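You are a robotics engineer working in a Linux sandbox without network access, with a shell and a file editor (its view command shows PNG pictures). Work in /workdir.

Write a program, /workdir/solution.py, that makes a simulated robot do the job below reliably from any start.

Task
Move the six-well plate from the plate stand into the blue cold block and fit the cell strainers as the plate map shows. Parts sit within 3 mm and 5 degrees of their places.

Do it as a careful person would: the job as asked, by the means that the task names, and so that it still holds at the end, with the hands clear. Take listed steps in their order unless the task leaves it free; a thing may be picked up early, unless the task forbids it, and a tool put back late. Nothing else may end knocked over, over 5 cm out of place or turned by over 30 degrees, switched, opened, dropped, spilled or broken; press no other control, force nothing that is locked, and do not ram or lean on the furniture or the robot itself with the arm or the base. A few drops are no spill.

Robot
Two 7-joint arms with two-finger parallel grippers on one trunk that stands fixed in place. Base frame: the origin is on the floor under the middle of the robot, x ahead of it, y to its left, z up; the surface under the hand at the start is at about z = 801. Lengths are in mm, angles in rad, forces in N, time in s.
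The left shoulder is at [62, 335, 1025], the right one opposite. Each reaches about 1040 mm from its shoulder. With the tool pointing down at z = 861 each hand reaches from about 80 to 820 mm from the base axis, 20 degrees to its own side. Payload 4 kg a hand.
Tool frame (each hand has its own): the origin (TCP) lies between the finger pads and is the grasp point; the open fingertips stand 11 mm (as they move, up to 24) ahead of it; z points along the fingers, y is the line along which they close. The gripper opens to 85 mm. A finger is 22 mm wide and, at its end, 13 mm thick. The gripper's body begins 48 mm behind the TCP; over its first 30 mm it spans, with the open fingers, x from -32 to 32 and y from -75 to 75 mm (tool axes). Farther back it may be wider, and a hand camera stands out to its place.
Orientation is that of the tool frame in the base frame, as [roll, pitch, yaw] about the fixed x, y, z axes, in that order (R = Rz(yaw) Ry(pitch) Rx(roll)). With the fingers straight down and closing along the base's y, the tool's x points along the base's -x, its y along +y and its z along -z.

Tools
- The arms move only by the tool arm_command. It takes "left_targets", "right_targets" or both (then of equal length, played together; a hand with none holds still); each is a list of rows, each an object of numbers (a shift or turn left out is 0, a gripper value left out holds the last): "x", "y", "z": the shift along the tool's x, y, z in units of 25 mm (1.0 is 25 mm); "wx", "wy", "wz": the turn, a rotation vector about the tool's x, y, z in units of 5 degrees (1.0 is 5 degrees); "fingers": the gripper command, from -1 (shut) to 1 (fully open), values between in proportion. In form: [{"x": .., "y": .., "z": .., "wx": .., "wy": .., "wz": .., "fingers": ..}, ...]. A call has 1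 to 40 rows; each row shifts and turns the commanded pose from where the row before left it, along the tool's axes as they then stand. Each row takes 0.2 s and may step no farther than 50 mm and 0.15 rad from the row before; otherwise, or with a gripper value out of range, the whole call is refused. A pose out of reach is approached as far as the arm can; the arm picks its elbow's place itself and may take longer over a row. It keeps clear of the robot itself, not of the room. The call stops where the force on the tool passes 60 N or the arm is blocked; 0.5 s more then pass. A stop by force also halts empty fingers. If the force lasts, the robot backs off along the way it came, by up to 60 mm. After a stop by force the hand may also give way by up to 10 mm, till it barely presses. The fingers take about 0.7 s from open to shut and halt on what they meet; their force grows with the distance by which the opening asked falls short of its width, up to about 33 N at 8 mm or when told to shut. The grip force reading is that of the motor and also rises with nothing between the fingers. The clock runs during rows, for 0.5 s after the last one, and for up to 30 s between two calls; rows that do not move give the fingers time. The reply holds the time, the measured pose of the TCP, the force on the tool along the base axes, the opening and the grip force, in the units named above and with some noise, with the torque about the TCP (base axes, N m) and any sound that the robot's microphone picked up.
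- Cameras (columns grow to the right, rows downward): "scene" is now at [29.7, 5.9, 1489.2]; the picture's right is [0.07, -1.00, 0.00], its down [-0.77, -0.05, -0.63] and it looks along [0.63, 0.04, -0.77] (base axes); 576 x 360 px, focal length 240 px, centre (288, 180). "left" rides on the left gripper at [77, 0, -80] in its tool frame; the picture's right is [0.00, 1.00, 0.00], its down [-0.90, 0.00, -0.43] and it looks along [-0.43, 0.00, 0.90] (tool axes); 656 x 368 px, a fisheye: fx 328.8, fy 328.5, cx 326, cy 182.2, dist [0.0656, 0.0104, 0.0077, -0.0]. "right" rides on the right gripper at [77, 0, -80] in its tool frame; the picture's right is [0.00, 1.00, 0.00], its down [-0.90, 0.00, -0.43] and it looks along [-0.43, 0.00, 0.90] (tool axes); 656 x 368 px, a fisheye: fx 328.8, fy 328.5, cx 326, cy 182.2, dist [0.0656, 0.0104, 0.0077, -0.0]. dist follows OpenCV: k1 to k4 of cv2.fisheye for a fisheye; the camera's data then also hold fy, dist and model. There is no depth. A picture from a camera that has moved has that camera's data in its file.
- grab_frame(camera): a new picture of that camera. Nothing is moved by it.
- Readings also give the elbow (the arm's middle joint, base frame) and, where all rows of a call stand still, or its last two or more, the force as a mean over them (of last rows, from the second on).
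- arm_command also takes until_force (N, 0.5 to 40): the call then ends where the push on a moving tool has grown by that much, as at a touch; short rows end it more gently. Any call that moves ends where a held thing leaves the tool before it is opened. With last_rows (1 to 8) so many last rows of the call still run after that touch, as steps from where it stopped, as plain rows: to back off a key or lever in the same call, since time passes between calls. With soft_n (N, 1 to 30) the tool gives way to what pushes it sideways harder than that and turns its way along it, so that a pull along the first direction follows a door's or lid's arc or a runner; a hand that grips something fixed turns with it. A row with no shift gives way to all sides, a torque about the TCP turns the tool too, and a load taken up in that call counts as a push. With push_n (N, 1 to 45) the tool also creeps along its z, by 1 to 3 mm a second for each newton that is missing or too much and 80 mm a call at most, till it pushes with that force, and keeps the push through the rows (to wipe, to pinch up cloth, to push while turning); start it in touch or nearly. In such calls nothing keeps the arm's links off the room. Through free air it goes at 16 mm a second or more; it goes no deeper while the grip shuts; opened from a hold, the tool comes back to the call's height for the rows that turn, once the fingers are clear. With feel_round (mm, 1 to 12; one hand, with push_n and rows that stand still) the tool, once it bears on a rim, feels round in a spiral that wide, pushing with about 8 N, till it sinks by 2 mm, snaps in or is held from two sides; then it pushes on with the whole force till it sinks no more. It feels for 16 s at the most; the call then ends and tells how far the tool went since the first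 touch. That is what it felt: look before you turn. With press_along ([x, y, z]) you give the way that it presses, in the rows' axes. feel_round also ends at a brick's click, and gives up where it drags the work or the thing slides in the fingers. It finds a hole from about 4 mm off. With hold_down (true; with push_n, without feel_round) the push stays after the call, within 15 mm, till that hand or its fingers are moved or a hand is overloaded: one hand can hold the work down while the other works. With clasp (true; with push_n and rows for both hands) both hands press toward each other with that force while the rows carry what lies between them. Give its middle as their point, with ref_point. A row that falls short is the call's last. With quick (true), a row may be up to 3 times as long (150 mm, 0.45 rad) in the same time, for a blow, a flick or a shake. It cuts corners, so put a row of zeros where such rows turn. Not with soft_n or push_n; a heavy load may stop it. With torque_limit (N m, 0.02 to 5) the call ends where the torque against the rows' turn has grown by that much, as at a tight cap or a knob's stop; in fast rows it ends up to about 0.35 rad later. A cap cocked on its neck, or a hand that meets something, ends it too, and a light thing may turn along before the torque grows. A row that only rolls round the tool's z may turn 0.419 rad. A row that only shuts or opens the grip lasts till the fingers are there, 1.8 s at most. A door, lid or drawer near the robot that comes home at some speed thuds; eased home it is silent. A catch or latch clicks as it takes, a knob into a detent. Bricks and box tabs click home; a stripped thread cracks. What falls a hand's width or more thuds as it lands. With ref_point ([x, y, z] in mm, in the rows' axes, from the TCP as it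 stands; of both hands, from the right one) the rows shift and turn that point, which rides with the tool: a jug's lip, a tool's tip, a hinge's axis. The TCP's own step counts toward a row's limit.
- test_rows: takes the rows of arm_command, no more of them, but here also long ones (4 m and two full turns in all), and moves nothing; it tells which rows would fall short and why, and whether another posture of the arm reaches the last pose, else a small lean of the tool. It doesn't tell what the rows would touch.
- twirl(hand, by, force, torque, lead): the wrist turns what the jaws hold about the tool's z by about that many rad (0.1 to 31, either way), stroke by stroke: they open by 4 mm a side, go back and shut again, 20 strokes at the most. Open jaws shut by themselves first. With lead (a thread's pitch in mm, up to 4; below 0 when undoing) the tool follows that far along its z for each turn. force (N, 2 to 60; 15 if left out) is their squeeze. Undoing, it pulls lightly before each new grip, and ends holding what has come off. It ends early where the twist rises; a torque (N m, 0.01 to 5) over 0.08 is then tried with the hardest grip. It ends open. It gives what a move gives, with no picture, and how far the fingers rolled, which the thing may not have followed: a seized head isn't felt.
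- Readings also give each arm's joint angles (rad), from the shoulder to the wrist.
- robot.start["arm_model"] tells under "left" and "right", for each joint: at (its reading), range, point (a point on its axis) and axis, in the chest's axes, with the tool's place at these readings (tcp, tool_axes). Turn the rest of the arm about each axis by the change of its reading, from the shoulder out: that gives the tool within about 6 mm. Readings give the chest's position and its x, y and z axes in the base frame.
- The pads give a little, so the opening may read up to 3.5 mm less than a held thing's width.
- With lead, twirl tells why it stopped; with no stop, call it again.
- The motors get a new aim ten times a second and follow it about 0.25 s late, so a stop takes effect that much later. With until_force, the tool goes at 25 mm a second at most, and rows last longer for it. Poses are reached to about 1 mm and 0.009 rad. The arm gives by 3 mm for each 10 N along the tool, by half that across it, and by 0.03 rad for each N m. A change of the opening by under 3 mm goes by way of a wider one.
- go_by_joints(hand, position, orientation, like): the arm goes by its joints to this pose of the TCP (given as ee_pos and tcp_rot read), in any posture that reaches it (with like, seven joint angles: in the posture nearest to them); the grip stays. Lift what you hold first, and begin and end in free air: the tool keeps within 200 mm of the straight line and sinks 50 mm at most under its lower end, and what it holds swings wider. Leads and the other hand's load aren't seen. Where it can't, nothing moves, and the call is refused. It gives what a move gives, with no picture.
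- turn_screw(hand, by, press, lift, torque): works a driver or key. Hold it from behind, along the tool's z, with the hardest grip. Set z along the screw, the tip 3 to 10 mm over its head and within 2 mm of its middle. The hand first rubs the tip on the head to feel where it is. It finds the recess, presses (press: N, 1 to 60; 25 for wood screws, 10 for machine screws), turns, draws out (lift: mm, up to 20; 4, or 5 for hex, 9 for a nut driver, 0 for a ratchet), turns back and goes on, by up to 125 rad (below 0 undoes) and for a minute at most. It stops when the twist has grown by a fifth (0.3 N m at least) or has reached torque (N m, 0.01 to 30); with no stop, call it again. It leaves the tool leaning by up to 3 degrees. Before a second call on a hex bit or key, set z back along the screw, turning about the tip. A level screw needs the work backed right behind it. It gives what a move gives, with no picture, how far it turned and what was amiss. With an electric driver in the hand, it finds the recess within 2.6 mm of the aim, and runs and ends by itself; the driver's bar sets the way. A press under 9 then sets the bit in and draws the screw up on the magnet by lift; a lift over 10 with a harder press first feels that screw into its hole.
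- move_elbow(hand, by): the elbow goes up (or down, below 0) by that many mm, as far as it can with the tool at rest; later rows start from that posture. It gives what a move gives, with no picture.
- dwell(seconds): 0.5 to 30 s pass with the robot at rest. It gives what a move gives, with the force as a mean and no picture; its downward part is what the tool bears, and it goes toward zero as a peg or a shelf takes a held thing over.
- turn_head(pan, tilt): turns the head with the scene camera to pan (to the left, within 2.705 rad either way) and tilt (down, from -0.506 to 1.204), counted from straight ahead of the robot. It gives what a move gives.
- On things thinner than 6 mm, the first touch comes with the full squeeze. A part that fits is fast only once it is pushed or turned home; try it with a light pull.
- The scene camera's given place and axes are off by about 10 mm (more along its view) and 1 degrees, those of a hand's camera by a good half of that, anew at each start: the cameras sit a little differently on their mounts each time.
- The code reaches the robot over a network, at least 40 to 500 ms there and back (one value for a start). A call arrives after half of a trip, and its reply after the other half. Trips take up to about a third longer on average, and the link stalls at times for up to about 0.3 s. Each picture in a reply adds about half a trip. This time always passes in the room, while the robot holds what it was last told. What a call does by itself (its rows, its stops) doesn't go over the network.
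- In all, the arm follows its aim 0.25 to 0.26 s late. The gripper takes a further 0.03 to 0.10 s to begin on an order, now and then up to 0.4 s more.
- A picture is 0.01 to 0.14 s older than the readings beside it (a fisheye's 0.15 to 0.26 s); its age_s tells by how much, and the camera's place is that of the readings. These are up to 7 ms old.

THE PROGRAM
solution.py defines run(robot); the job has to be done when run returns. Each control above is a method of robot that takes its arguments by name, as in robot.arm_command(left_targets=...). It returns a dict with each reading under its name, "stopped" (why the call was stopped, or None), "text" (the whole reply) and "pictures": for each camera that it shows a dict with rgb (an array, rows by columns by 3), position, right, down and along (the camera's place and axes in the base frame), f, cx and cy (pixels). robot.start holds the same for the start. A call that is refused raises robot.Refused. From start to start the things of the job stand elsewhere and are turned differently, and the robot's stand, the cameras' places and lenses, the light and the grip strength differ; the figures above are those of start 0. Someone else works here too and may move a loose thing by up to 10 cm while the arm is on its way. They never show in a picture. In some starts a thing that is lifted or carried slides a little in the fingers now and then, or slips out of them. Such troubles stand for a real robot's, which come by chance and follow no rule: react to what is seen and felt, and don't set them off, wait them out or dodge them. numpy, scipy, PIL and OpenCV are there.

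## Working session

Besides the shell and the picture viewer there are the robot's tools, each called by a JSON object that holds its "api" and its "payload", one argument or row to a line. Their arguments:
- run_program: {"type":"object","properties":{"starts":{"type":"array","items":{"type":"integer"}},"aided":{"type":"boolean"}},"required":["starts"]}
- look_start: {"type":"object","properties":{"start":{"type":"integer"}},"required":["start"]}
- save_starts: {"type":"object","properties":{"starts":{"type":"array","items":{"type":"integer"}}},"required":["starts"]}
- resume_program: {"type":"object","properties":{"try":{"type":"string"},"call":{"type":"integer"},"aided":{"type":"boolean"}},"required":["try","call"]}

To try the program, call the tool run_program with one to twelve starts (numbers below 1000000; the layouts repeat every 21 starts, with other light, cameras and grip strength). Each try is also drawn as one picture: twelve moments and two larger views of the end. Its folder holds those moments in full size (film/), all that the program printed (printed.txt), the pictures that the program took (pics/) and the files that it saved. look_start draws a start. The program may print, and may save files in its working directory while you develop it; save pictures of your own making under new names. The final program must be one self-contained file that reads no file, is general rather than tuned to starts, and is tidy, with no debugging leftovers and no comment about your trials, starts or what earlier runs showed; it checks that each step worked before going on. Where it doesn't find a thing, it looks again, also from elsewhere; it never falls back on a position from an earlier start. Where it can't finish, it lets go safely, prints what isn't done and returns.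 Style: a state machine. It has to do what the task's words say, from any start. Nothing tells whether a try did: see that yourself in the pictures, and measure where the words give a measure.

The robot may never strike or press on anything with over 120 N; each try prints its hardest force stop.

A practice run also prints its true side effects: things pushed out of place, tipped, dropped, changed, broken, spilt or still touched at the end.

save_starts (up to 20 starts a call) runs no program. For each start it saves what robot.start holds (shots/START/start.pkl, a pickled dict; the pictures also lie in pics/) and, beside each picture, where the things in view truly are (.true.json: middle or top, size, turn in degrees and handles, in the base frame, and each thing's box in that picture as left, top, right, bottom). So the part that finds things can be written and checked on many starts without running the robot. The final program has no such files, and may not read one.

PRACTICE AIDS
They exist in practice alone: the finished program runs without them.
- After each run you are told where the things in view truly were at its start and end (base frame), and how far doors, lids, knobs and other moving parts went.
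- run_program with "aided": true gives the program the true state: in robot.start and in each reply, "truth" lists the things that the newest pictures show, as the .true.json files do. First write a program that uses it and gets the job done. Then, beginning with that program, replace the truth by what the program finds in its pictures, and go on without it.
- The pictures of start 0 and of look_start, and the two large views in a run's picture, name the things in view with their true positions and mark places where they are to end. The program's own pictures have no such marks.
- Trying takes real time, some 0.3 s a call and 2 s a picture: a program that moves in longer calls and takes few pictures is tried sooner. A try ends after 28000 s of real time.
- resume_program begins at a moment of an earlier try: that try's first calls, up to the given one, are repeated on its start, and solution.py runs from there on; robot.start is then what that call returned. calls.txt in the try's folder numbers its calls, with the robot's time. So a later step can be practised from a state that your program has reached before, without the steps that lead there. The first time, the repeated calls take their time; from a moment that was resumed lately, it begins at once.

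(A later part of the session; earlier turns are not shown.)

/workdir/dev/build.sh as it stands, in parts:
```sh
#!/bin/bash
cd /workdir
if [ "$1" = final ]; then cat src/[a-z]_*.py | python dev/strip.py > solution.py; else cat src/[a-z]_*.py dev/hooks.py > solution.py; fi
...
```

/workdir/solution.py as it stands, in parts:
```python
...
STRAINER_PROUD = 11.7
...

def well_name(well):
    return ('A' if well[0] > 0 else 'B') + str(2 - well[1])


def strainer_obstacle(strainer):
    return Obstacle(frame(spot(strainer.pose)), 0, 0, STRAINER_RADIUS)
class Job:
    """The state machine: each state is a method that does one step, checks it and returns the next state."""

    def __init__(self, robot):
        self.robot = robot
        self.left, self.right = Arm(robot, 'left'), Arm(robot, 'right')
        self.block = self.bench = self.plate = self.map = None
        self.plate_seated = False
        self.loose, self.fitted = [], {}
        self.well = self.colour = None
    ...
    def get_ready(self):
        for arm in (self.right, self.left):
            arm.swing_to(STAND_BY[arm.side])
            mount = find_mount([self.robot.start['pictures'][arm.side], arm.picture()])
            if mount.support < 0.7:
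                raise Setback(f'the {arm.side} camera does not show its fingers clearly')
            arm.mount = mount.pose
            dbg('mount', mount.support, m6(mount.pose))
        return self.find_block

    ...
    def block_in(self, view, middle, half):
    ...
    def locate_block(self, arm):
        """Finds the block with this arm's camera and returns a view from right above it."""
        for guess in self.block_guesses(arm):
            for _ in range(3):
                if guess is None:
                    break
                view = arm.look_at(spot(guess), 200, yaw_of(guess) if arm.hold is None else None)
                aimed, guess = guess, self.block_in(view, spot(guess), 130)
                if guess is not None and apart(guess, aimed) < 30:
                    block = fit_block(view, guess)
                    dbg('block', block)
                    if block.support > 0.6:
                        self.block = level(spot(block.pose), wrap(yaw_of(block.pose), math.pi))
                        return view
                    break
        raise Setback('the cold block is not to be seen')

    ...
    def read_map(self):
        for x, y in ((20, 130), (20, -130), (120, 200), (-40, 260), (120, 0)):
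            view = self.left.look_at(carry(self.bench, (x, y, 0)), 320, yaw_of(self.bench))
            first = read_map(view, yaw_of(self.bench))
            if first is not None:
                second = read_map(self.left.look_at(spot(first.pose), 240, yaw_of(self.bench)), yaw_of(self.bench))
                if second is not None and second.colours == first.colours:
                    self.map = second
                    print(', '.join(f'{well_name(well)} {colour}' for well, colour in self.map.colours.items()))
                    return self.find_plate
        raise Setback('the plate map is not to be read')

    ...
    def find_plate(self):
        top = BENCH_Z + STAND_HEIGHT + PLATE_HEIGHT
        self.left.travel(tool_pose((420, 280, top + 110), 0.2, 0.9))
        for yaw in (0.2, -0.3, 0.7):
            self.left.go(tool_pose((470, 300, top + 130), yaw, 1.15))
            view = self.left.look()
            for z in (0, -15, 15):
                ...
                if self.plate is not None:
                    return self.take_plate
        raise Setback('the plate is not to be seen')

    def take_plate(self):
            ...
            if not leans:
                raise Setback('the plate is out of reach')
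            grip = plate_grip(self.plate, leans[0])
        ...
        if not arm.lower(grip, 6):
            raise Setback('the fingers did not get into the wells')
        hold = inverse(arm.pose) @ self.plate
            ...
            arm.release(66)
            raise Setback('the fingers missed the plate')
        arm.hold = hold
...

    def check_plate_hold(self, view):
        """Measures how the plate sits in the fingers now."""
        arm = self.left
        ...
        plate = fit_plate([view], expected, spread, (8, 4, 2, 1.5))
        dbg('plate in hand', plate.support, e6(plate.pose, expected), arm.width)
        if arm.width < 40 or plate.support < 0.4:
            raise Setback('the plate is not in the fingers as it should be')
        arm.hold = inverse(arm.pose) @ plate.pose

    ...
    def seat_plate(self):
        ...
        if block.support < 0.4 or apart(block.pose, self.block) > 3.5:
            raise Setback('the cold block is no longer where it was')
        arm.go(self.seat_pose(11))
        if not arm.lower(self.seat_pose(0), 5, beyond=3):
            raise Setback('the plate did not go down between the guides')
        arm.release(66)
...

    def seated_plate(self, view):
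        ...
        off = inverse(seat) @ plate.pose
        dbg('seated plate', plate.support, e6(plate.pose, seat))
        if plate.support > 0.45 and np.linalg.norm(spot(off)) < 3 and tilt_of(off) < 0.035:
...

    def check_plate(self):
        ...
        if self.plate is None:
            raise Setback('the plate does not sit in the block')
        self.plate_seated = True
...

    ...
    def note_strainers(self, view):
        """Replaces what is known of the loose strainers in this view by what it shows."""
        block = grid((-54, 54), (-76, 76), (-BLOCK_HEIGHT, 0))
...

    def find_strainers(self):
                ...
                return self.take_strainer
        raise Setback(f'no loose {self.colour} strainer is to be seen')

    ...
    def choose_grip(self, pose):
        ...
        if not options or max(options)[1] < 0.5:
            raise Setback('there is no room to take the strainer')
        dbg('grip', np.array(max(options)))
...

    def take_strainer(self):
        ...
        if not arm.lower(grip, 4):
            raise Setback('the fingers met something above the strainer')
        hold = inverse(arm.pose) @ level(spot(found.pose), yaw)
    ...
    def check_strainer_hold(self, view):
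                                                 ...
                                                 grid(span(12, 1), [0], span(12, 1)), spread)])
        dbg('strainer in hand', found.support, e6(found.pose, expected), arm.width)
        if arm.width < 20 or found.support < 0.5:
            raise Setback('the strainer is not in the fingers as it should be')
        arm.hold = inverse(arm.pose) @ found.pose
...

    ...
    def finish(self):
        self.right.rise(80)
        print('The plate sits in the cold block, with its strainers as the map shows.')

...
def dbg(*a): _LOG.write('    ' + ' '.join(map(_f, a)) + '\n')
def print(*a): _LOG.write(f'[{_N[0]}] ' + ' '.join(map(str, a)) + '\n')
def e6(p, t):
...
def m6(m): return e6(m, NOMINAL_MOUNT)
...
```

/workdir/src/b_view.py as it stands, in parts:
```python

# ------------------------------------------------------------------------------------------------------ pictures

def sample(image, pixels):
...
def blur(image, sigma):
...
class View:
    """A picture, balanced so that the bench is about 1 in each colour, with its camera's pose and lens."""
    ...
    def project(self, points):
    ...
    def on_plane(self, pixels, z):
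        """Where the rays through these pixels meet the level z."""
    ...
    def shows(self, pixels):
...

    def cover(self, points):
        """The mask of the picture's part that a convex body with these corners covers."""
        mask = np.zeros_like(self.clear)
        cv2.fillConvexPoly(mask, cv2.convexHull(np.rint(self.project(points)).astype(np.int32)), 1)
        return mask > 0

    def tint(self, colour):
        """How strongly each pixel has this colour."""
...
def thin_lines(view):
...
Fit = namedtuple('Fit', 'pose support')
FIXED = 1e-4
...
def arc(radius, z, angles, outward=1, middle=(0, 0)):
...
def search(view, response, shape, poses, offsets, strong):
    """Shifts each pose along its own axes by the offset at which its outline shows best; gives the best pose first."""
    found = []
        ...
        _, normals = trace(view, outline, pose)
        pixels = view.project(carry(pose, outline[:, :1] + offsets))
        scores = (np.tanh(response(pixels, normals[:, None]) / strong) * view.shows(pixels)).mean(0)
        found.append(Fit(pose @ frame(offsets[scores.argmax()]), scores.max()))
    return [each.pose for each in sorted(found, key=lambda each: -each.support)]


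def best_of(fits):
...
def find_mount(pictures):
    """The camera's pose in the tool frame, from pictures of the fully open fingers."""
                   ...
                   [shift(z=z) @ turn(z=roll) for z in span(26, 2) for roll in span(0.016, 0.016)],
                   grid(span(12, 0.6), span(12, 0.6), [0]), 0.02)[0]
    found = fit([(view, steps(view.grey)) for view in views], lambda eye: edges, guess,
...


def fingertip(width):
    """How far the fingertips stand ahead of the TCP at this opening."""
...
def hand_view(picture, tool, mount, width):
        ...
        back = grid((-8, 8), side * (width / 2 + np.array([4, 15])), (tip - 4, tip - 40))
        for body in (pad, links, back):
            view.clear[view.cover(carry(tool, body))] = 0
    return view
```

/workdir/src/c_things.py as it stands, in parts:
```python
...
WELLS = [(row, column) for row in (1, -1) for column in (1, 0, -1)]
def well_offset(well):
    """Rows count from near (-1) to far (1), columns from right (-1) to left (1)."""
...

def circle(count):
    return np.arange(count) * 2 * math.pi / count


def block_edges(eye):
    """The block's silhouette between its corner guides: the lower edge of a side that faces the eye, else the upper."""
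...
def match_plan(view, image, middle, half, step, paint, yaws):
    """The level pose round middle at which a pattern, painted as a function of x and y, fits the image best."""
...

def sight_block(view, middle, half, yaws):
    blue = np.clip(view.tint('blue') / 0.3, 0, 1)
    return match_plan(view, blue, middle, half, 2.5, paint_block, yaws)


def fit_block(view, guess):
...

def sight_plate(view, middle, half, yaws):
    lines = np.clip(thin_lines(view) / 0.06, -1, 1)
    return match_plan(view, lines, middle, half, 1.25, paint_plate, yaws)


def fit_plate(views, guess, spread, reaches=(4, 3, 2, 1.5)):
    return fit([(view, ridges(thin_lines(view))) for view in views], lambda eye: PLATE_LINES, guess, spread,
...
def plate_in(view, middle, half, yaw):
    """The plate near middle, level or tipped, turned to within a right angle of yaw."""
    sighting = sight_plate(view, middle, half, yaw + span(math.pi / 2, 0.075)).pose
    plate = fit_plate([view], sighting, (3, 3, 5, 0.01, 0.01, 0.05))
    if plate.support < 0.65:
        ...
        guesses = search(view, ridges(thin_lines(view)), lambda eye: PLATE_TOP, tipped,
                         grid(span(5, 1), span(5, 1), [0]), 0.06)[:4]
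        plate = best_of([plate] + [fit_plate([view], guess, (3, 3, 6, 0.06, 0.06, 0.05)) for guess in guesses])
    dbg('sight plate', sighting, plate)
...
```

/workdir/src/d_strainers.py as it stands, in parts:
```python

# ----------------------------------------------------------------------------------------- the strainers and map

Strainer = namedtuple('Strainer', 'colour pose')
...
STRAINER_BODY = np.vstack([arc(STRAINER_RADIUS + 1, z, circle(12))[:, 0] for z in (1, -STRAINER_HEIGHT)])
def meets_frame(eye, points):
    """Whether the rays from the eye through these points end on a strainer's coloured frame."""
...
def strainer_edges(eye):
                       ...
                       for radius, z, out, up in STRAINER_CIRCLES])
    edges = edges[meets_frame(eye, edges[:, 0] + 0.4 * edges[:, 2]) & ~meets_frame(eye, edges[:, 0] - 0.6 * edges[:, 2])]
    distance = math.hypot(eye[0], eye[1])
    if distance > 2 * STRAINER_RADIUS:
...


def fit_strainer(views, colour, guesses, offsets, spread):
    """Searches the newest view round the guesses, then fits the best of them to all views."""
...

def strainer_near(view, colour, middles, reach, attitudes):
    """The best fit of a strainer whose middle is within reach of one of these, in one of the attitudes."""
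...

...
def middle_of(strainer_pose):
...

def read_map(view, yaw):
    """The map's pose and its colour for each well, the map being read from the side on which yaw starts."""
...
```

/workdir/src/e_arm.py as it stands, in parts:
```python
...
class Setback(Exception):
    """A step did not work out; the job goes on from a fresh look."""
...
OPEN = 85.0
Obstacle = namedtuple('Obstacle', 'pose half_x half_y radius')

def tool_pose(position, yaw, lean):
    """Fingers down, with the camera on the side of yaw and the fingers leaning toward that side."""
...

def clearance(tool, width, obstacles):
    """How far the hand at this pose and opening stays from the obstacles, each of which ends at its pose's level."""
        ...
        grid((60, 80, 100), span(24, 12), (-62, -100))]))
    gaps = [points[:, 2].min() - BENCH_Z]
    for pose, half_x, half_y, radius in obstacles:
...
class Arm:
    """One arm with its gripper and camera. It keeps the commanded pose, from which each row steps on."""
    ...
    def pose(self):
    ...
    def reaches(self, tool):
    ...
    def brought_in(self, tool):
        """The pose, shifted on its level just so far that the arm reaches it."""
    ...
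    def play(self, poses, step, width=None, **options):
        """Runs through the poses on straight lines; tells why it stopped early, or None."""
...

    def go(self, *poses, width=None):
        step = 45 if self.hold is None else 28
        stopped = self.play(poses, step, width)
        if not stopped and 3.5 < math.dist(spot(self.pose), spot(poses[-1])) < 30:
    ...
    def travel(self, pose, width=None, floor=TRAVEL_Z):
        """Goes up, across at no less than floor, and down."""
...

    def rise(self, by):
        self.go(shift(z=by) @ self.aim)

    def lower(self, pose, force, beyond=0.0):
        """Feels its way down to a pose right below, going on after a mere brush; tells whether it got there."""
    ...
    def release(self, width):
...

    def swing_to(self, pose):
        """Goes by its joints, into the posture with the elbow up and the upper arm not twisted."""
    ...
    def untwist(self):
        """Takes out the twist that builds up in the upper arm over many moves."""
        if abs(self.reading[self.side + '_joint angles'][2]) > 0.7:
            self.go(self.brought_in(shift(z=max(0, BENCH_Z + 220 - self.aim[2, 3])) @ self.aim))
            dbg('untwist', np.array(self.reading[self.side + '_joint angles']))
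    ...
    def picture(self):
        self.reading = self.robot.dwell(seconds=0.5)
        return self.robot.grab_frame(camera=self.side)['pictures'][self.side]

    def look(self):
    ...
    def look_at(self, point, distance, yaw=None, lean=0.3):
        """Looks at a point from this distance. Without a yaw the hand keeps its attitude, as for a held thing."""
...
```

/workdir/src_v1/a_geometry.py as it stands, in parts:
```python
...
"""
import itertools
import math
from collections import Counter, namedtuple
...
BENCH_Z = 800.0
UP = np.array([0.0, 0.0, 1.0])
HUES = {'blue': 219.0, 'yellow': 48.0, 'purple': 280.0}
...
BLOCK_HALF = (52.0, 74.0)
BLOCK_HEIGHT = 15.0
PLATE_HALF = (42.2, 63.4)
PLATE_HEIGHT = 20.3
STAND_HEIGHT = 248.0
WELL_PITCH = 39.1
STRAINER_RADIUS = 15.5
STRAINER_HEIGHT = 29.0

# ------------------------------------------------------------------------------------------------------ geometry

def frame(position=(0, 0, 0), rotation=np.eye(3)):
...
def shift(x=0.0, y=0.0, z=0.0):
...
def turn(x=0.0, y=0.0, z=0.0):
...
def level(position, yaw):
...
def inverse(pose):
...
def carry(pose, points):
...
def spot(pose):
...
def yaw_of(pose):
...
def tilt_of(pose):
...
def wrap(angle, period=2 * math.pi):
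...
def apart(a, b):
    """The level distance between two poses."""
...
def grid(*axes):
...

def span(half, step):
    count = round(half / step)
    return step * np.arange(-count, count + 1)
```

```bash
cd /workdir; python - <<'E'
def sub(f,a,b):
    s=open(f).read(); assert s.count(a)==1,(f,a,s.count(a)); open(f,'w').write(s.replace(a,b))
f='src/b_view.py'
sub(f,'"""Shifts each pose along its own axes by the offset at which its outline shows best; gives the best pose first."""','"""Shifts each pose by the offset at which its outline shows best; gives the best pose first."""')
sub(f,"view.project(carry(pose, outline[:, :1] + offsets))","view.project(carry(pose, outline[:, :1]) + offsets)")
sub(f,"Fit(pose @ frame(offsets[scores.argmax()]), scores.max())","Fit(frame(offsets[scores.argmax()]) @ pose, scores.max())")
sub(f,'''    def cover(self, points):
        """The mask of the picture's part that a convex body with these corners covers."""
        mask = np.zeros_like(self.clear)
        cv2.fillConvexPoly(mask, cv2.convexHull(np.rint(self.project(points)).astype(np.int32)), 1)
        return mask > 0
''','''    def without(self, *bodies):
        """The view less the parts that these convex bodies, each given by its corners, cover."""
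        view = copy.copy(self)
        view.clear = self.clear.copy()
        for corners in bodies:
            cv2.fillConvexPoly(view.clear, cv2.convexHull(np.rint(self.project(corners)).astype(np.int32)), 0)
        return view
''')
sub(f,'''        for body in (pad, links, back):
            view.clear[view.cover(carry(tool, body))] = 0
''','''        view = view.without(*(carry(tool, body) for body in (pad, links, back)))
''')
sub('src/a_geometry.py',"import itertools\n","import copy\nimport itertools\n")
sub('src/a_geometry.py','''def span(half, step):
    count = round(half / step)
    return step * np.arange(-count, count + 1)
''','''def span(half, step):
    count = round(half / step)
    return step * np.arange(-count, count + 1)


def square(half, step=1.0):
    """Level offsets of up to half either way."""
    return grid(span(half, step), span(half, step), [0])


def circle(count):
    return np.arange(count) * 2 * math.pi / count
''')
sub('src/c_things.py','''def circle(count):
    return np.arange(count) * 2 * math.pi / count


''','''def well_name(well):
    return ('A' if well[0] > 0 else 'B') + str(2 - well[1])


''')
sub('src/c_things.py','''tipped,
                         grid(span(5, 1), span(5, 1), [0]), 0.06)[:4]''','''tipped, square(5), 0.06)[:4]''')
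sub(f,"grid(span(12, 0.6), span(12, 0.6), [0]), 0.02)[0]","square(12, 0.6), 0.02)[0]")
sub('src/a_geometry.py',"STRAINER_HEIGHT = 29.0\n","STRAINER_HEIGHT = 29.0\nSTRAINER_PROUD = 11.7\n")

f='src/d_strainers.py'
s=open(f).read()
i=s.index("def strainer_near("); j=s.index("def read_map(")
s=s[:i]+'''def middle_of(pose):
    return carry(pose, (0, 0, -STRAINER_HEIGHT / 2))


def body_of(pose):
    return carry(pose, STRAINER_BODY)


def strainer_near(view, colour, middles, reach):
    """The strainer whose middle is within reach of one of these: standing, unless another attitude fits far better."""
    def best(attitudes, tipping):
        guesses = [frame(middle) @ attitude @ shift(z=STRAINER_HEIGHT / 2)
                   for middle in middles for attitude in attitudes]
        return fit_strainer([view], colour, guesses, square(reach), (3, 3, 2, tipping, tipping, FIXED))

    standing = best([turn()], FIXED)
    others = [best([turn(y=math.pi)], FIXED)]
    if max(standing.support, others[0].support) < 0.75:
        others.append(best([turn(z=yaw) @ turn(y=tilt) for yaw in circle(16) for tilt in (0.3, math.pi / 2)], 0.1))
    dbg('near', colour, standing, others)
    return best_of(others) if best_of(others).support > standing.support + 0.12 else standing


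def strainer_in_well(view, place):
    """The strainer that stands about at this place, or None. An empty well shows the blue block through its floor."""
    if np.median(sample(view.tint('blue'), view.project(carry(place, square(4, 2) - 27.5 * UP)))) > 0.25:
        return None
    rim = view.project(carry(place, arc(14.2, 0, circle(24))[:, 0]))
    tints = {colour: np.median(sample(view.tint(colour), rim)) for colour in HUES}
    colour = max(tints, key=tints.get)
    found = fit_strainer([view], colour, [place], square(3), (2, 2, 1.5, 0.06, 0.06, FIXED))
    dbg('well', colour, tints[colour], found.support, e6(found.pose, place))
    return Strainer(colour, found.pose) if tints[colour] > 0.3 and found.support > 0.45 else None


Blob = namedtuple('Blob', 'colour middle diameter solidity')


def blobs(view, z):
    """The patches of the strainers' colours, measured as if they lay on the level z."""
    for colour in HUES:
        mask = (blur(view.tint(colour), 0.7) > 0.28) * view.clear
        _, labels, stats, _ = cv2.connectedComponentsWithStats(mask)
        for label in np.flatnonzero(stats[1:, cv2.CC_STAT_AREA] > 25) + 1:
            hull = cv2.convexHull(cv2.findNonZero((labels == label).astype(np.uint8)))
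            moments = cv2.moments(view.on_plane(hull, z)[..., :2].astype(np.float32))
            if moments['m00'] > 1:
                middle = np.array([moments['m10'] / moments['m00'], moments['m01'] / moments['m00'], z])
                filled = cv2.contourArea(hull) + cv2.arcLength(hull, True) / 2
                yield Blob(colour, middle, 2 * math.sqrt(moments['m00'] / math.pi),
                           stats[label, cv2.CC_STAT_AREA] / filled)


'''+s[j:].replace("def read_map(","def map_in(")
s=s.replace('''    edges = edges[meets_frame(eye, edges[:, 0] + 0.4 * edges[:, 2]) & ~meets_frame(eye, edges[:, 0] - 0.6 * edges[:, 2])]
''','''    points, rises = edges[:, 0], edges[:, 2]
    edges = edges[meets_frame(eye, points + 0.4 * rises) & ~meets_frame(eye, points - 0.6 * rises)]
''')
open(f,'w').write(s)
E
cat > src/f_job.py <<'E'

# ----------------------------------------------------------------------------------------------------- the grips


LEANS = (-0.62, 0.98)
STANDING = 0.4


def plate_grip(plate, lean):
    """The tool's pose with its fingertips deep in the two outer wells of the near row."""
    depth = 15.0 - 11 * math.sin(lean)
    return plate @ tool_pose((7.5 * math.tan(lean) - WELL_PITCH / 2, 0, -depth), 0, lean) @ shift(z=-fingertip(55))


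def tipping(pose, yaw):
    """How far a strainer is tipped toward yaw, and how far its axis points to the side of that."""
    ahead, aside, up = carry(turn(z=-yaw), pose[:3, 2])
    return math.atan2(ahead, up), abs(aside)


def facing(pose, yaw):
    """A strainer's pose, turned about its own axis to face yaw."""
    return level(spot(pose), yaw) @ turn(y=tipping(pose, yaw)[0])


def strainer_grip(pose, yaw, lean):
    """The tool's pose with its fingertips on the collar of a standing strainer, or on the middle of a fallen one."""
    if tilt_of(pose) < STANDING:
        return facing(pose, yaw) @ tool_pose((4, 0, 11 * math.sin(lean) - 9), 0, lean) @ shift(z=-fingertip(30))
    return tool_pose(middle_of(pose), yaw, lean) @ shift(z=3 - fingertip(30))


def resting_tip(lean, tip):
    """The least tipping at which a strainer, tipped by tip in fingers of this lean, can be set down."""
    rests = (0, math.pi / 2, -math.pi / 2, math.pi)
    return next(rest for rest in rests if LEANS[0] <= wrap(lean + tip - rest) <= LEANS[1])


def strainer_obstacle(pose):
    return Obstacle(frame(middle_of(pose) + STRAINER_HEIGHT / 2 * UP), 0, 0,
                    STRAINER_RADIUS + 6 * math.sin(tilt_of(pose)))

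# ------------------------------------------------------------------------------------------------------- the job


MOST_VISITS = 9
# In this order each well leaves the fingers room beside it.
FITTING_ORDER = [(-1, 1), (-1, -1), (-1, 0), (1, 0), (1, 1), (1, -1)]
STAND_BY = {'left': tool_pose((420, 300, 1150), 0, 0.3), 'right': tool_pose((420, -450, 1100), -0.3, 0.2)}
WAY_ASIDE = {'left': [tool_pose((380, 200, 1130), 0, 0.2), tool_pose((300, 450, 1150), 0.3, 0.2)],
             'right': [STAND_BY['right']]}


class Job:
    """The state machine: each state is a method that does one step, checks it and returns the next state."""

    def __init__(self, robot):
        self.robot = robot
        self.left, self.right = Arm(robot, 'left'), Arm(robot, 'right')
        self.arm = self.left
        self.block = self.bench = self.map = self.plate = None
        self.plate_seated = False
        self.loose, self.vacated, self.fitted = [], [], {}
        self.well = self.colour = None
        self.visit = self.setbacks_in_hand = 0

    def run(self):
        state, visits = self.get_ready, Counter()
        while state is not None:
            visits[state, self.well] += 1
            self.visit = visits[state, self.well]
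            if self.visit > MOST_VISITS:
                state = self.give_up
            print(state.__name__.replace('_', ' '))
            try:
                state = state()
            except (Setback, self.robot.Refused) as setback:
                print(setback)
                state = self.recover

    def use(self, arm):
        """Only one arm is over the bench at a time."""
        if arm is not self.arm:
            self.arm.rise(max(0.0, BENCH_Z + 130 - self.arm.aim[2, 3]))
            self.arm.go(*WAY_ASIDE[self.arm.side])
            self.arm = arm
        return arm

    # Getting ready

    def get_ready(self):
        for arm in (self.right, self.left):
            arm.swing_to(STAND_BY[arm.side])
            first = self.robot.start['pictures'][arm.side] if self.visit == 1 else arm.picture()
            mount = find_mount([first, arm.picture()])
            dbg('mount', mount.support, m6(mount.pose))
            if mount.support < 0.7:
                raise Setback(f'the {arm.side} camera does not show its fingers clearly')
            arm.mount = mount.pose
        return self.find_block

    def scene_views(self):
        for pan in (0.0, -0.5, 0.5):
            self.robot.turn_head(pan=pan, tilt=0.9)
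            picture = self.robot.grab_frame(camera='scene')['pictures']['scene']
            axes = np.column_stack([picture['right'], picture['down'], picture['along']])
            yield View(picture, frame(picture['position'], axes))

    def look_down(self, point, distance, yaw):
        return self.arm.look_at(point, distance, yaw if self.arm.hold is None else None)

    def block_guesses(self):
        if self.block is not None:
            yield self.block
            yield block_in(self.look_down(spot(self.block), 340, yaw_of(self.block)), spot(self.block), 200)
        for view in self.scene_views():
            yield block_in(view, (480, 0), 400)

    def locate_block(self):
        """Finds the block with the working arm's camera and returns a view from right above it."""
        for guess in self.block_guesses():
            for _ in range(3):
                if guess is None:
                    break
                view = self.look_down(spot(guess), 200, yaw_of(guess))
                aimed, guess = guess, block_in(view, spot(guess), 130)
                if guess is not None and apart(guess, aimed) < 30:
                    block = fit_block(view, guess)
                    dbg('block', block)
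                    if block.support > 0.6:
                        self.block = level(spot(block.pose), wrap(yaw_of(block.pose), math.pi))
                        return view
                    break
        raise Setback('the cold block is not to be seen')

    def find_block(self):
        self.locate_block()
        self.bench = self.block
        return self.read_map

    def read_map(self):
        yaw = yaw_of(self.bench)
        for x, y in ((20, 130), (20, -130), (120, 200), (-40, 260), (120, 0)):
            first = map_in(self.look_down(carry(self.bench, (x, y, 0)), 320, yaw), yaw)
            second = first and map_in(self.look_down(spot(first.pose), 240, yaw), yaw)
            if second and second.colours == first.colours:
                self.map = second
                print(', '.join(f'{well_name(well)} {colour}' for well, colour in self.map.colours.items()))
                return self.find_plate
        raise Setback('the plate map is not to be read')

    # The plate

    def look_at_plate(self, point, distance, yaw):
        """From above, but aslant at what lies far off, so that the hand stays clear of the stand and the machine."""
        far = carry(inverse(self.bench), point)[0] > 230
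        return self.left.look_at(point, distance, yaw, distance / 450 + 0.32 if far else 0.4)

    def stand_views(self):
        top = BENCH_Z + STAND_HEIGHT + PLATE_HEIGHT
        self.left.travel(tool_pose((420, 280, top + 110), 0.2, 0.9), OPEN)
        for yaw in (0.2, -0.3, 0.7):
            self.left.go(tool_pose((470, 300, top + 130), yaw, 1.15))
            view = self.left.look()
            for z in (0, -15, 15):
                yield view, carry(level((470, 300, top + z), yaw), (280, 0, 0)), 260

    def bench_views(self):
        """First below where the plate was last known, then all along its way."""
        places = [carry(self.bench, (x, y, 0)) for x, y in ((200, 120), (0, 0), (380, 150), (20, 220), (150, -120))]
        if self.plate is not None:
            places.insert(0, spot(self.plate))
        for x, y, _ in places:
            view = self.look_at_plate(np.array([x, y, BENCH_Z + 30]), 330, yaw_of(self.bench))
            for z in (0, 20, 40):
                yield view, np.array([x, y, BENCH_Z + PLATE_HEIGHT + z]), 170

    def find_plate(self):
        self.use(self.left)
        searches = [self.stand_views(), self.bench_views()]
        if self.plate is not None and carry(inverse(self.bench), spot(self.plate))[0] < 430:
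            searches.reverse()
        for view, middle, half in itertools.chain(*searches):
            plate = plate_in(view, middle, half, yaw_of(self.bench))
            if plate.support > 0.5:
                self.plate = plate.pose
                return self.take_plate
        raise Setback('the plate is not to be seen')

    def reachable_plate_grip(self):
        for lean in np.arange(0.1, 0.8, 0.02):
            if self.left.reaches(shift(z=23) @ plate_grip(self.plate, lean)):
                return plate_grip(self.plate, lean)
        raise Setback('the plate is out of reach')

    def take_plate(self):
        arm, yaw = self.left, yaw_of(self.plate)
        views = [self.look_at_plate(spot(self.plate), 330, yaw)]
        plate = plate_in(views[0], spot(self.plate), 130, yaw)
        if plate.support < 0.5:
            return self.find_plate
        self.plate = plate.pose
        views.append(self.look_at_plate(spot(self.plate), 240, yaw))
        for close in (False, True):
            plate = fit_plate(views, self.plate, (3, 3, 5, 0.04, 0.04, 0.04), (6, 4, 3, 2, 1.5))
            latest = fit_plate(views[-1:], plate.pose, np.full(6, FIXED), (2,))
            dbg('plate', plate, latest.support)
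            if latest.support < 0.4:
                arm.rise(40)
                return self.take_plate
            self.plate = plate.pose
            grip = self.reachable_plate_grip()
            arm.go(shift(z=22) @ grip, width=66)
            if not close:
                views.append(arm.look())
        if not arm.lower(grip, 6):
            raise Setback('the fingers did not get into the wells')
        self.grasp(self.plate, 47, 57)
        return self.carry_plate

    def grasp(self, thing, narrowest, widest):
        arm, opening = self.arm, self.arm.width
        hold = inverse(arm.pose) @ thing
        arm.grip(0)
        dbg('width', arm.width)
        if not narrowest < arm.width < widest:
            arm.release(opening)
            raise Setback('the fingers missed')
        arm.hold, self.setbacks_in_hand = hold, 0

    def check_plate_hold(self, view):
        """Measures how the plate sits in the fingers now."""
        arm = self.left
        expected, spread = arm.pose @ arm.hold, (2, 1, 2, 0.03, 0.06, 0.02)
        plate = fit_plate([view], expected, spread, (8, 4, 2, 1.5))
        if plate.support < 0.6:
            plate = best_of(fit_plate([view], expected @ shift(z=z) @ turn(y=tilt), spread, (8, 4, 2, 1.5))
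                            for z in (0, -5) for tilt in span(0.14, 0.07))
        dbg('plate in hand', plate.support, e6(plate.pose, expected), arm.width)
        if arm.width < 40 or plate.support < 0.45:
            raise Setback('the plate is not in the fingers as it should be')
        arm.hold = inverse(arm.pose) @ plate.pose

    def seat_pose(self, above):
        return self.block @ shift(z=PLATE_HEIGHT + above) @ inverse(self.left.hold)

    def carry_plate(self):
        """Lifts the plate off, and draws it back from the stand before it goes down to the block."""
        arm = self.left
        arm.rise(20, step=8)
        self.check_plate_hold(arm.look())
        ahead, _, above = carry(inverse(self.bench), spot(arm.pose @ arm.hold))
        back = frame(self.bench[:3, 0] * -np.clip(ahead - 230, 0, 130) + UP * max(0.0, PLATE_HEIGHT + 70 - above))
        arm.go(back @ arm.aim, self.seat_pose(70))
        return self.seat_plate

    def seat_plate(self):
        arm = self.left
        self.check_plate_hold(self.locate_block())
        arm.go(self.seat_pose(50), self.seat_pose(18))
        view = arm.look()
        self.check_plate_hold(view)
        block = fit_block(view, self.block)
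        dbg('block', block, e6(block.pose, self.block))
        if block.support < 0.4 or apart(block.pose, self.block) > 3.5:
            raise Setback('the cold block is no longer where it was')
        arm.go(self.seat_pose(11))
        if not arm.lower(self.seat_pose(0), 5, beyond=3):
            raise Setback('the plate did not go down between the guides')
        arm.release(66)
        arm.rise(45)
        return self.check_plate

    def seated_plate(self, view):
        """Tells whether the plate sits in the block, and if so notes its pose."""
        seat = self.block @ shift(z=PLATE_HEIGHT)
        plate = fit_plate([view], seat, (2, 2, 2, 0.02, 0.02, 0.02), (6, 3, 2, 1.5))
        off = inverse(seat) @ plate.pose
        dbg('seated plate', plate.support, e6(plate.pose, seat))
        self.plate_seated = plate.support > 0.45 and np.linalg.norm(spot(off)) < 2.7 and tilt_of(off) < 0.035
        self.plate = level(spot(plate.pose), yaw_of(plate.pose)) if self.plate_seated else seat
        return self.plate_seated

    def check_plate(self):
        return self.inspect_wells if self.seated_plate(self.locate_block()) else self.find_plate

    # The strainers

    def well_pose(self, well):
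        return self.plate @ frame(well_offset(well) + STRAINER_PROUD * UP)

    def on_block(self, pose):
        return (np.abs(carry(inverse(self.block), middle_of(pose))[:2]) < BLOCK_HALF).all()

    def sits_in(self, well, strainer):
        off = inverse(self.well_pose(well)) @ strainer.pose
        return (strainer.colour == self.map.colours[well] and apart(off, frame()) < 3 and abs(off[2, 3]) < 6
                and tilt_of(off) < math.radians(5))

    def inspect_wells(self):
        """Checks every well against the map and picks the next one to fill; strainers astray on the plate go first."""
        self.use(self.right).untwist()
        view = self.locate_block()
        if not self.seated_plate(view):
            if self.fitted:
                raise Setback('the plate does not sit in the block')
            return self.find_plate
        found = {well: strainer_in_well(view, self.well_pose(well)) for well in WELLS}
        self.fitted = {well: strainer for well, strainer in found.items() if strainer and self.sits_in(well, strainer)}
        unfilled = [well for well in FITTING_ORDER if well not in self.fitted]
        if not unfilled:
            return self.finish
        astray = [found[well] for well in unfilled if found[well]]
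        if not astray and self.well in unfilled:
            astray = self.fallen_on_plate(view, unfilled)
        self.loose = astray + [strainer for strainer in self.loose if not self.on_block(strainer.pose)]
        suited = [well for well in unfilled if astray and self.map.colours[well] == astray[0].colour]
        self.well = (suited + unfilled)[0]
        self.colour = astray[0].colour if astray else self.map.colours[self.well]
        return self.take_strainer if self.wanted() else self.find_strainers

    def fallen_on_plate(self, view, wells):
        view = view.without(*(body_of(strainer.pose) for strainer in self.fitted.values()))
        middles = [middle_of(self.well_pose(well)) + z * UP for well in wells for z in (8, 18)]
        found = strainer_near(view, self.colour, middles, 18)
        return [Strainer(self.colour, found.pose)] if found.support > 0.62 else []

    def wanted(self):
        return [strainer for strainer in self.loose if strainer.colour == self.colour]

    def note_strainers(self, view):
        """Replaces what is known of the loose strainers in this view by what it shows."""
        block = grid((-54, 54), (-76, 76), (-BLOCK_HEIGHT, 0))
        load = grid((-40, 40), (-60, 60), (PLATE_HEIGHT + STRAINER_PROUD,))
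        view = view.without(carry(self.block, np.vstack([block, load])))
        seen = []
        for blob in blobs(view, BENCH_Z + 16):
            if 18 < blob.diameter < 60 and (blob.solidity < 0.9 or math.dist(blob.middle, spot(self.map.pose)) > 60):
                found = strainer_near(view, blob.colour, [blob.middle], 12)
                if found.support > 0.5 and all(apart(found.pose, other.pose) > 20 for other in seen):
                    seen.append(Strainer(blob.colour, found.pose))
        hidden = [strainer for strainer in self.loose if not view.shows(view.project(body_of(strainer.pose))).all()
                  and all(apart(strainer.pose, other.pose) > 20 for other in seen)]
        self.loose = seen + hidden

    def find_strainers(self):
        places = [(40, -170), (40, 40), (40, -360), (150, -170), (-70, -170), (150, 80), (-70, 80), (150, -380)]
        for x, y in np.roll(places, 1 - self.visit, axis=0):
            self.note_strainers(self.look_down(carry(self.bench, (x, y, 0)), 330, yaw_of(self.bench)))
            if self.wanted():
                return self.take_strainer
        raise Setback(f'no loose {self.colour} strainer is to be seen')

    def obstacles(self, besides=None):
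        strainers = [strainer.pose for strainer in self.loose + list(self.fitted.values())]
        return [*(strainer_obstacle(pose) for pose in strainers if besides is None or apart(pose, besides) > 10),
                Obstacle(self.block @ shift(z=8), *BLOCK_HALF, 0), Obstacle(self.plate, *PLATE_HALF, 0),
                Obstacle(self.map.pose @ shift(7, 0, 16), 48, 72, 0)]

    def choose_grip(self, pose):
        """The heading, lean and opening that leave the fingers room round a strainer, and let them right it."""
        arm, obstacles, options = self.right, self.obstacles(pose), []
        bearing, fallen = arm.bearing(spot(pose)), tilt_of(pose) > STANDING
        along = wrap(math.atan2(pose[1, 2], pose[0, 2]) - bearing, math.pi)
        for swing in (along, *span(math.pi / 2, math.pi / 12)):
            tip, aside = tipping(pose, bearing + swing)
            leans = [lean for lean in (np.linspace(-0.61, 0.97, 10) if fallen else np.arange(0, 0.6, 0.03))
                     if arm.reaches(shift(z=55) @ strainer_grip(pose, bearing + swing, lean)) and aside < 0.15]
            for lean, width in itertools.product(leans if fallen else leans[:1], (48, 38)):
                room = clearance(strainer_grip(pose, bearing + swing, lean), width, obstacles)
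                merit = min(room, 7) - abs(swing) - 6 * abs(lean) + width / 8 - 20 * abs(resting_tip(lean, tip))
                if room > 0.5:
                    options.append((merit, bearing + swing, lean, width))
        if not options:
            raise Setback('there is no room to take the strainer')
        dbg('grip', np.array(max(options)))
        return max(options)[1:]

    def take_strainer(self):
        arm = self.right
        target = min(self.wanted(), key=lambda strainer: apart(strainer.pose, self.block)).pose
        side = (0, 0.4, -0.4)[(self.visit - 1) % 3]
        above = arm.look_at(middle_of(target), 200, arm.bearing(spot(target)) + side, 0.5)
        self.note_strainers(above)
        near = [strainer.pose for strainer in self.wanted() if apart(strainer.pose, target) < 30]
        if not near:
            return self.take_strainer if self.wanted() else self.find_strainers
        target = near[0]
        yaw, lean, width = self.choose_grip(target)
        hover = strainer_grip(target, yaw, lean)
        arm.go(shift(z=55) @ hover, shift(z=22) @ hover, width=width)
        tipped = FIXED if tilt_of(target) < 0.01 else 0.05
        found = fit_strainer([above, arm.look()], self.colour, [target], square(3), (3, 3, 3, tipped, tipped, FIXED))
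        dbg('strainer', found, e6(found.pose, target))
        if found.support < 0.58:
            arm.rise(40)
            return self.inspect_wells if self.on_block(target) else self.take_strainer
        grip = strainer_grip(found.pose, yaw, lean)
        if not arm.lower(grip, 4):
            raise Setback('the fingers met something above the strainer')
        self.loose = [strainer for strainer in self.loose if apart(strainer.pose, target) > 10]
        self.grasp(facing(found.pose, yaw), 26, 35)
        arm.hold[1, 3] = 0
        if not self.on_block(target):
            self.vacated.append(middle_of(found.pose))
        fits_next = tilt_of(target) < STANDING and self.colour == self.map.colours[self.well]
        return self.seat_strainer if fits_next else self.put_down

    def check_strainer_hold(self, view):
        """Measures how the strainer sits in the fingers now; returns the view without it and the fitted ones."""
        arm = self.right
        expected, spread = arm.pose @ arm.hold, (3, 1, 3, 0.02, 0.1, FIXED)
        between_pads = arm.pose[:3, [0, 2, 1]].T
        found = fit_strainer([view], self.colour, [expected], square(2) @ between_pads, spread)
        if found.support < 0.68:
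            guesses = [expected @ turn(y=tilt) for tilt in span(0.6, 0.1)]
            found = best_of([found, fit_strainer([view], self.colour, guesses, square(12) @ between_pads, spread)])
        dbg('strainer in hand', found.support, e6(found.pose, expected), arm.width)
        if arm.width < 20 or found.support < 0.5:
            raise Setback('the strainer is not in the fingers as it should be')
        arm.hold = inverse(arm.pose) @ found.pose
        return view.without(body_of(found.pose), *(body_of(self.well_pose(well)) for well in self.fitted))

    def fitting_pose(self, yaw, above):
        return level(spot(self.well_pose(self.well)) + above * UP, yaw) @ inverse(self.right.hold)

    def choose_fitting_yaw(self):
        neighbours = [Obstacle(self.well_pose(well), 0, 0, STRAINER_RADIUS + 1) for well in self.fitted]

        def merit(swing):
            tool = self.fitting_pose(yaw_of(self.plate) + swing, 0)
            return min(clearance(tool, 37, neighbours), 5) - abs(swing) / 2 - 100 * (not self.right.reaches(tool))

        return yaw_of(self.plate) + max(span(math.pi / 2, math.pi / 24), key=merit)

    def seat_strainer(self):
        arm = self.right
        yaw = self.choose_fitting_yaw()
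        hover = self.fitting_pose(yaw, 40)
        arm.travel(hover, floor=hover[2, 3])
        for above in (24, 17.5):
            view = self.check_strainer_hold(arm.look())
            plate = fit_plate([view], self.plate, (2, 2, 0.7, 0.003, 0.003, 0.015), (6, 3, 2, 1.5))
            dbg('plate', plate.support, e6(plate.pose, self.plate))
            if plate.support < 0.45:
                return self.follow_block
            self.plate = level(spot(plate.pose), yaw_of(plate.pose))
            arm.go(self.fitting_pose(yaw, above))
        if not arm.lower(self.fitting_pose(yaw, 0), 3, beyond=3):
            raise Setback('the strainer did not go into its well')
        arm.release(37)
        arm.rise(45)
        return self.inspect_wells

    def follow_block(self):
        self.right.rise(30)
        if not self.seated_plate(self.check_strainer_hold(self.locate_block())):
            raise Setback('the plate does not sit in the block')
        return self.seat_strainer

    # Setbacks and the end

    def recover(self):
        """Gets clear, and goes on from what the hand still holds."""
        arm = self.arm
        arm.rest()
        if arm.hold is not None and arm.width < 20:
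            if arm is self.left:
                self.plate = arm.pose @ arm.hold
            arm.hold = None
        arm.rise(30)
        arm.untwist()
        if arm.hold is not None:
            self.setbacks_in_hand += 1
            if self.setbacks_in_hand > 3:
                return self.put_down
            return self.carry_plate if arm is self.left else self.seat_strainer
        if self.map is None:
            return self.get_ready
        return self.find_plate if arm is self.left else self.inspect_wells

    def free_place(self):
        """The tool's pose to set the held strainer down, as near to upright as it goes, where one has stood before."""
        arm, obstacles = self.right, self.obstacles()
        tip = tipping(tool_pose((0, 0, 0), 0, 0) @ arm.hold, 0)[0]
        rest = turn(y=resting_tip(0, tip)) @ shift(z=STRAINER_HEIGHT / 2)

        def merit(option):
            middle, swing = option
            tool = level(middle, arm.bearing(middle) + swing) @ rest @ inverse(arm.hold)
            return min(clearance(tool, 48, obstacles, floor=0), 25) - 3 * abs(swing) - 100 * (not arm.reaches(tool))

        middle, swing = max(itertools.product(self.vacated, span(math.pi / 2, math.pi / 6)), key=merit)
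        return level(middle, arm.bearing(middle) + swing) @ rest @ inverse(arm.hold)

    def put_down(self):
        """Sets what the hand holds down by feel: the plate on the block, a strainer on the bench."""
        arm = self.arm
        place = self.seat_pose(0) if arm is self.left else self.free_place()
        arm.travel(shift(z=25) @ place, floor=BENCH_Z + 110)
        arm.lower(place, 3, beyond=6)
        if arm is self.right:
            self.loose.append(Strainer(self.colour, arm.pose @ arm.hold))
        arm.release(arm.width + 14)
        arm.rise(60)
        return self.check_plate if arm is self.left else self.inspect_wells

    def finish(self):
        self.right.rise(80)
        print('The plate sits in the cold block, with its strainers as the map shows.')

    def give_up(self):
        try:
            if self.arm.hold is not None:
                self.put_down()
        except (Setback, self.robot.Refused) as setback:
            print(setback)
            self.arm.let_go()
        undone = [] if self.plate_seated else ['the plate is not known to sit in the cold block']
        undone += [f'well {well_name(well)} lacks its strainer' for well in WELLS if well not in self.fitted]
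        print('Not done: ' + '; '.join(undone) + '.')


def run(robot):
    Job(robot).run()
E
python - <<'E'
def sub(f,a,b):
    s=open(f).read(); assert s.count(a)==1,(f,a,s.count(a)); open(f,'w').write(s.replace(a,b))
import os; os.chdir('/workdir')
sub('src/c_things.py','''def sight_block(view, middle, half, yaws):
    blue = np.clip(view.tint('blue') / 0.3, 0, 1)
    return match_plan(view, blue, middle, half, 2.5, paint_block, yaws)
''','''def block_in(view, middle, half):
    """The block's rough pose within half of middle, or None."""
    blue, middle = np.clip(view.tint('blue') / 0.3, 0, 1), np.array([*middle[:2], BENCH_Z + BLOCK_HEIGHT])
    sighting = match_plan(view, blue, middle, half, 2.5, paint_block, span(math.pi / 2, 0.1))
    dbg('sight block', sighting)
    return sighting.pose if sighting.support > 0.25 else None
''')
sub('src/c_things.py','''def sight_plate(view, middle, half, yaws):
    lines = np.clip(thin_lines(view) / 0.06, -1, 1)
    return match_plan(view, lines, middle, half, 1.25, paint_plate, yaws)


''','')
sub('src/c_things.py','''    sighting = sight_plate(view, middle, half, yaw + span(math.pi / 2, 0.075)).pose
''','''    lines = np.clip(thin_lines(view) / 0.06, -1, 1)
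    sighting = match_plan(view, lines, middle, half, 1.25, paint_plate, yaw + span(math.pi / 2, 0.075)).pose
''')
f='src/e_arm.py'
sub(f,"def clearance(tool, width, obstacles):","def clearance(tool, width, obstacles, floor=BENCH_Z):")
sub(f,"points[:, 2].min() - BENCH_Z]","points[:, 2].min() - floor]")
sub(f,'''    def go(self, *poses, width=None):
        step = 45 if self.hold is None else 28
''','''    def go(self, *poses, width=None, step=None):
        step = step or (45 if self.hold is None else 28)
''')
sub(f,'''    def rise(self, by):
        self.go(shift(z=by) @ self.aim)
''','''    def rise(self, by, step=None):
        self.go(self.brought_in(shift(z=by) @ self.aim), step=step)

    def rest(self):
        self.reading = self.robot.dwell(seconds=0.5)
''')
sub(f,'''    def swing_to(self, pose):''','''    def let_go(self):
        """Sets what it holds down on whatever is below, and draws back."""
        self.play([shift(z=BENCH_Z - self.aim[2, 3]) @ self.aim], 5, until_force=3)
        self.release(min(self.width + 14, OPEN))
        self.play([shift(z=60) @ self.aim], 20)

    def swing_to(self, pose):''')
sub(f,'''        self.reading = self.robot.dwell(seconds=0.5)
        return self.robot.grab_frame''','''        self.rest()
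        return self.robot.grab_frame''')
sub(f,"self.go(self.brought_in(shift(z=max(0, BENCH_Z + 220 - self.aim[2, 3])) @ self.aim))","self.rise(max(0.0, BENCH_Z + 220 - self.aim[2, 3]))")
sub(f,"if abs(self.reading[self.side + '_joint angles'][2]) > 0.7:","if abs(self.reading[self.side + '_joint angles'][2]) > 0.8:")
E
grep -h untwist runs/011*/log.txt; dev/build.sh; python -m pyflakes solution.py 2>&1 | head
```

```text
    untwist [ 1.51  0.35  0.94  1.65 -0.27  1.27 -0.53]
    untwisted [ 1.09  0.28  0.35  1.63 -0.08  1.25 -0.73]
    untwist [ 1.49  0.49  1.14  1.57 -0.44  1.37 -1.09]
    untwisted [ 1.46  0.48  1.1   1.56 -0.43  1.37 -1.1 ]
    untwist [ 1.65  0.52  1.18  1.56 -0.48  1.39 -1.2 ]
    untwisted [ 1.63  0.51  1.15  1.55 -0.47  1.39 -1.22]
    untwist [ 1.63  0.56  1.13  1.47 -0.52  1.4  -0.49]
    untwisted [ 1.37  0.45  0.64  1.45 -0.27  1.32 -0.72]
1296 solution.py
python3.13: No module named pyflakes
```

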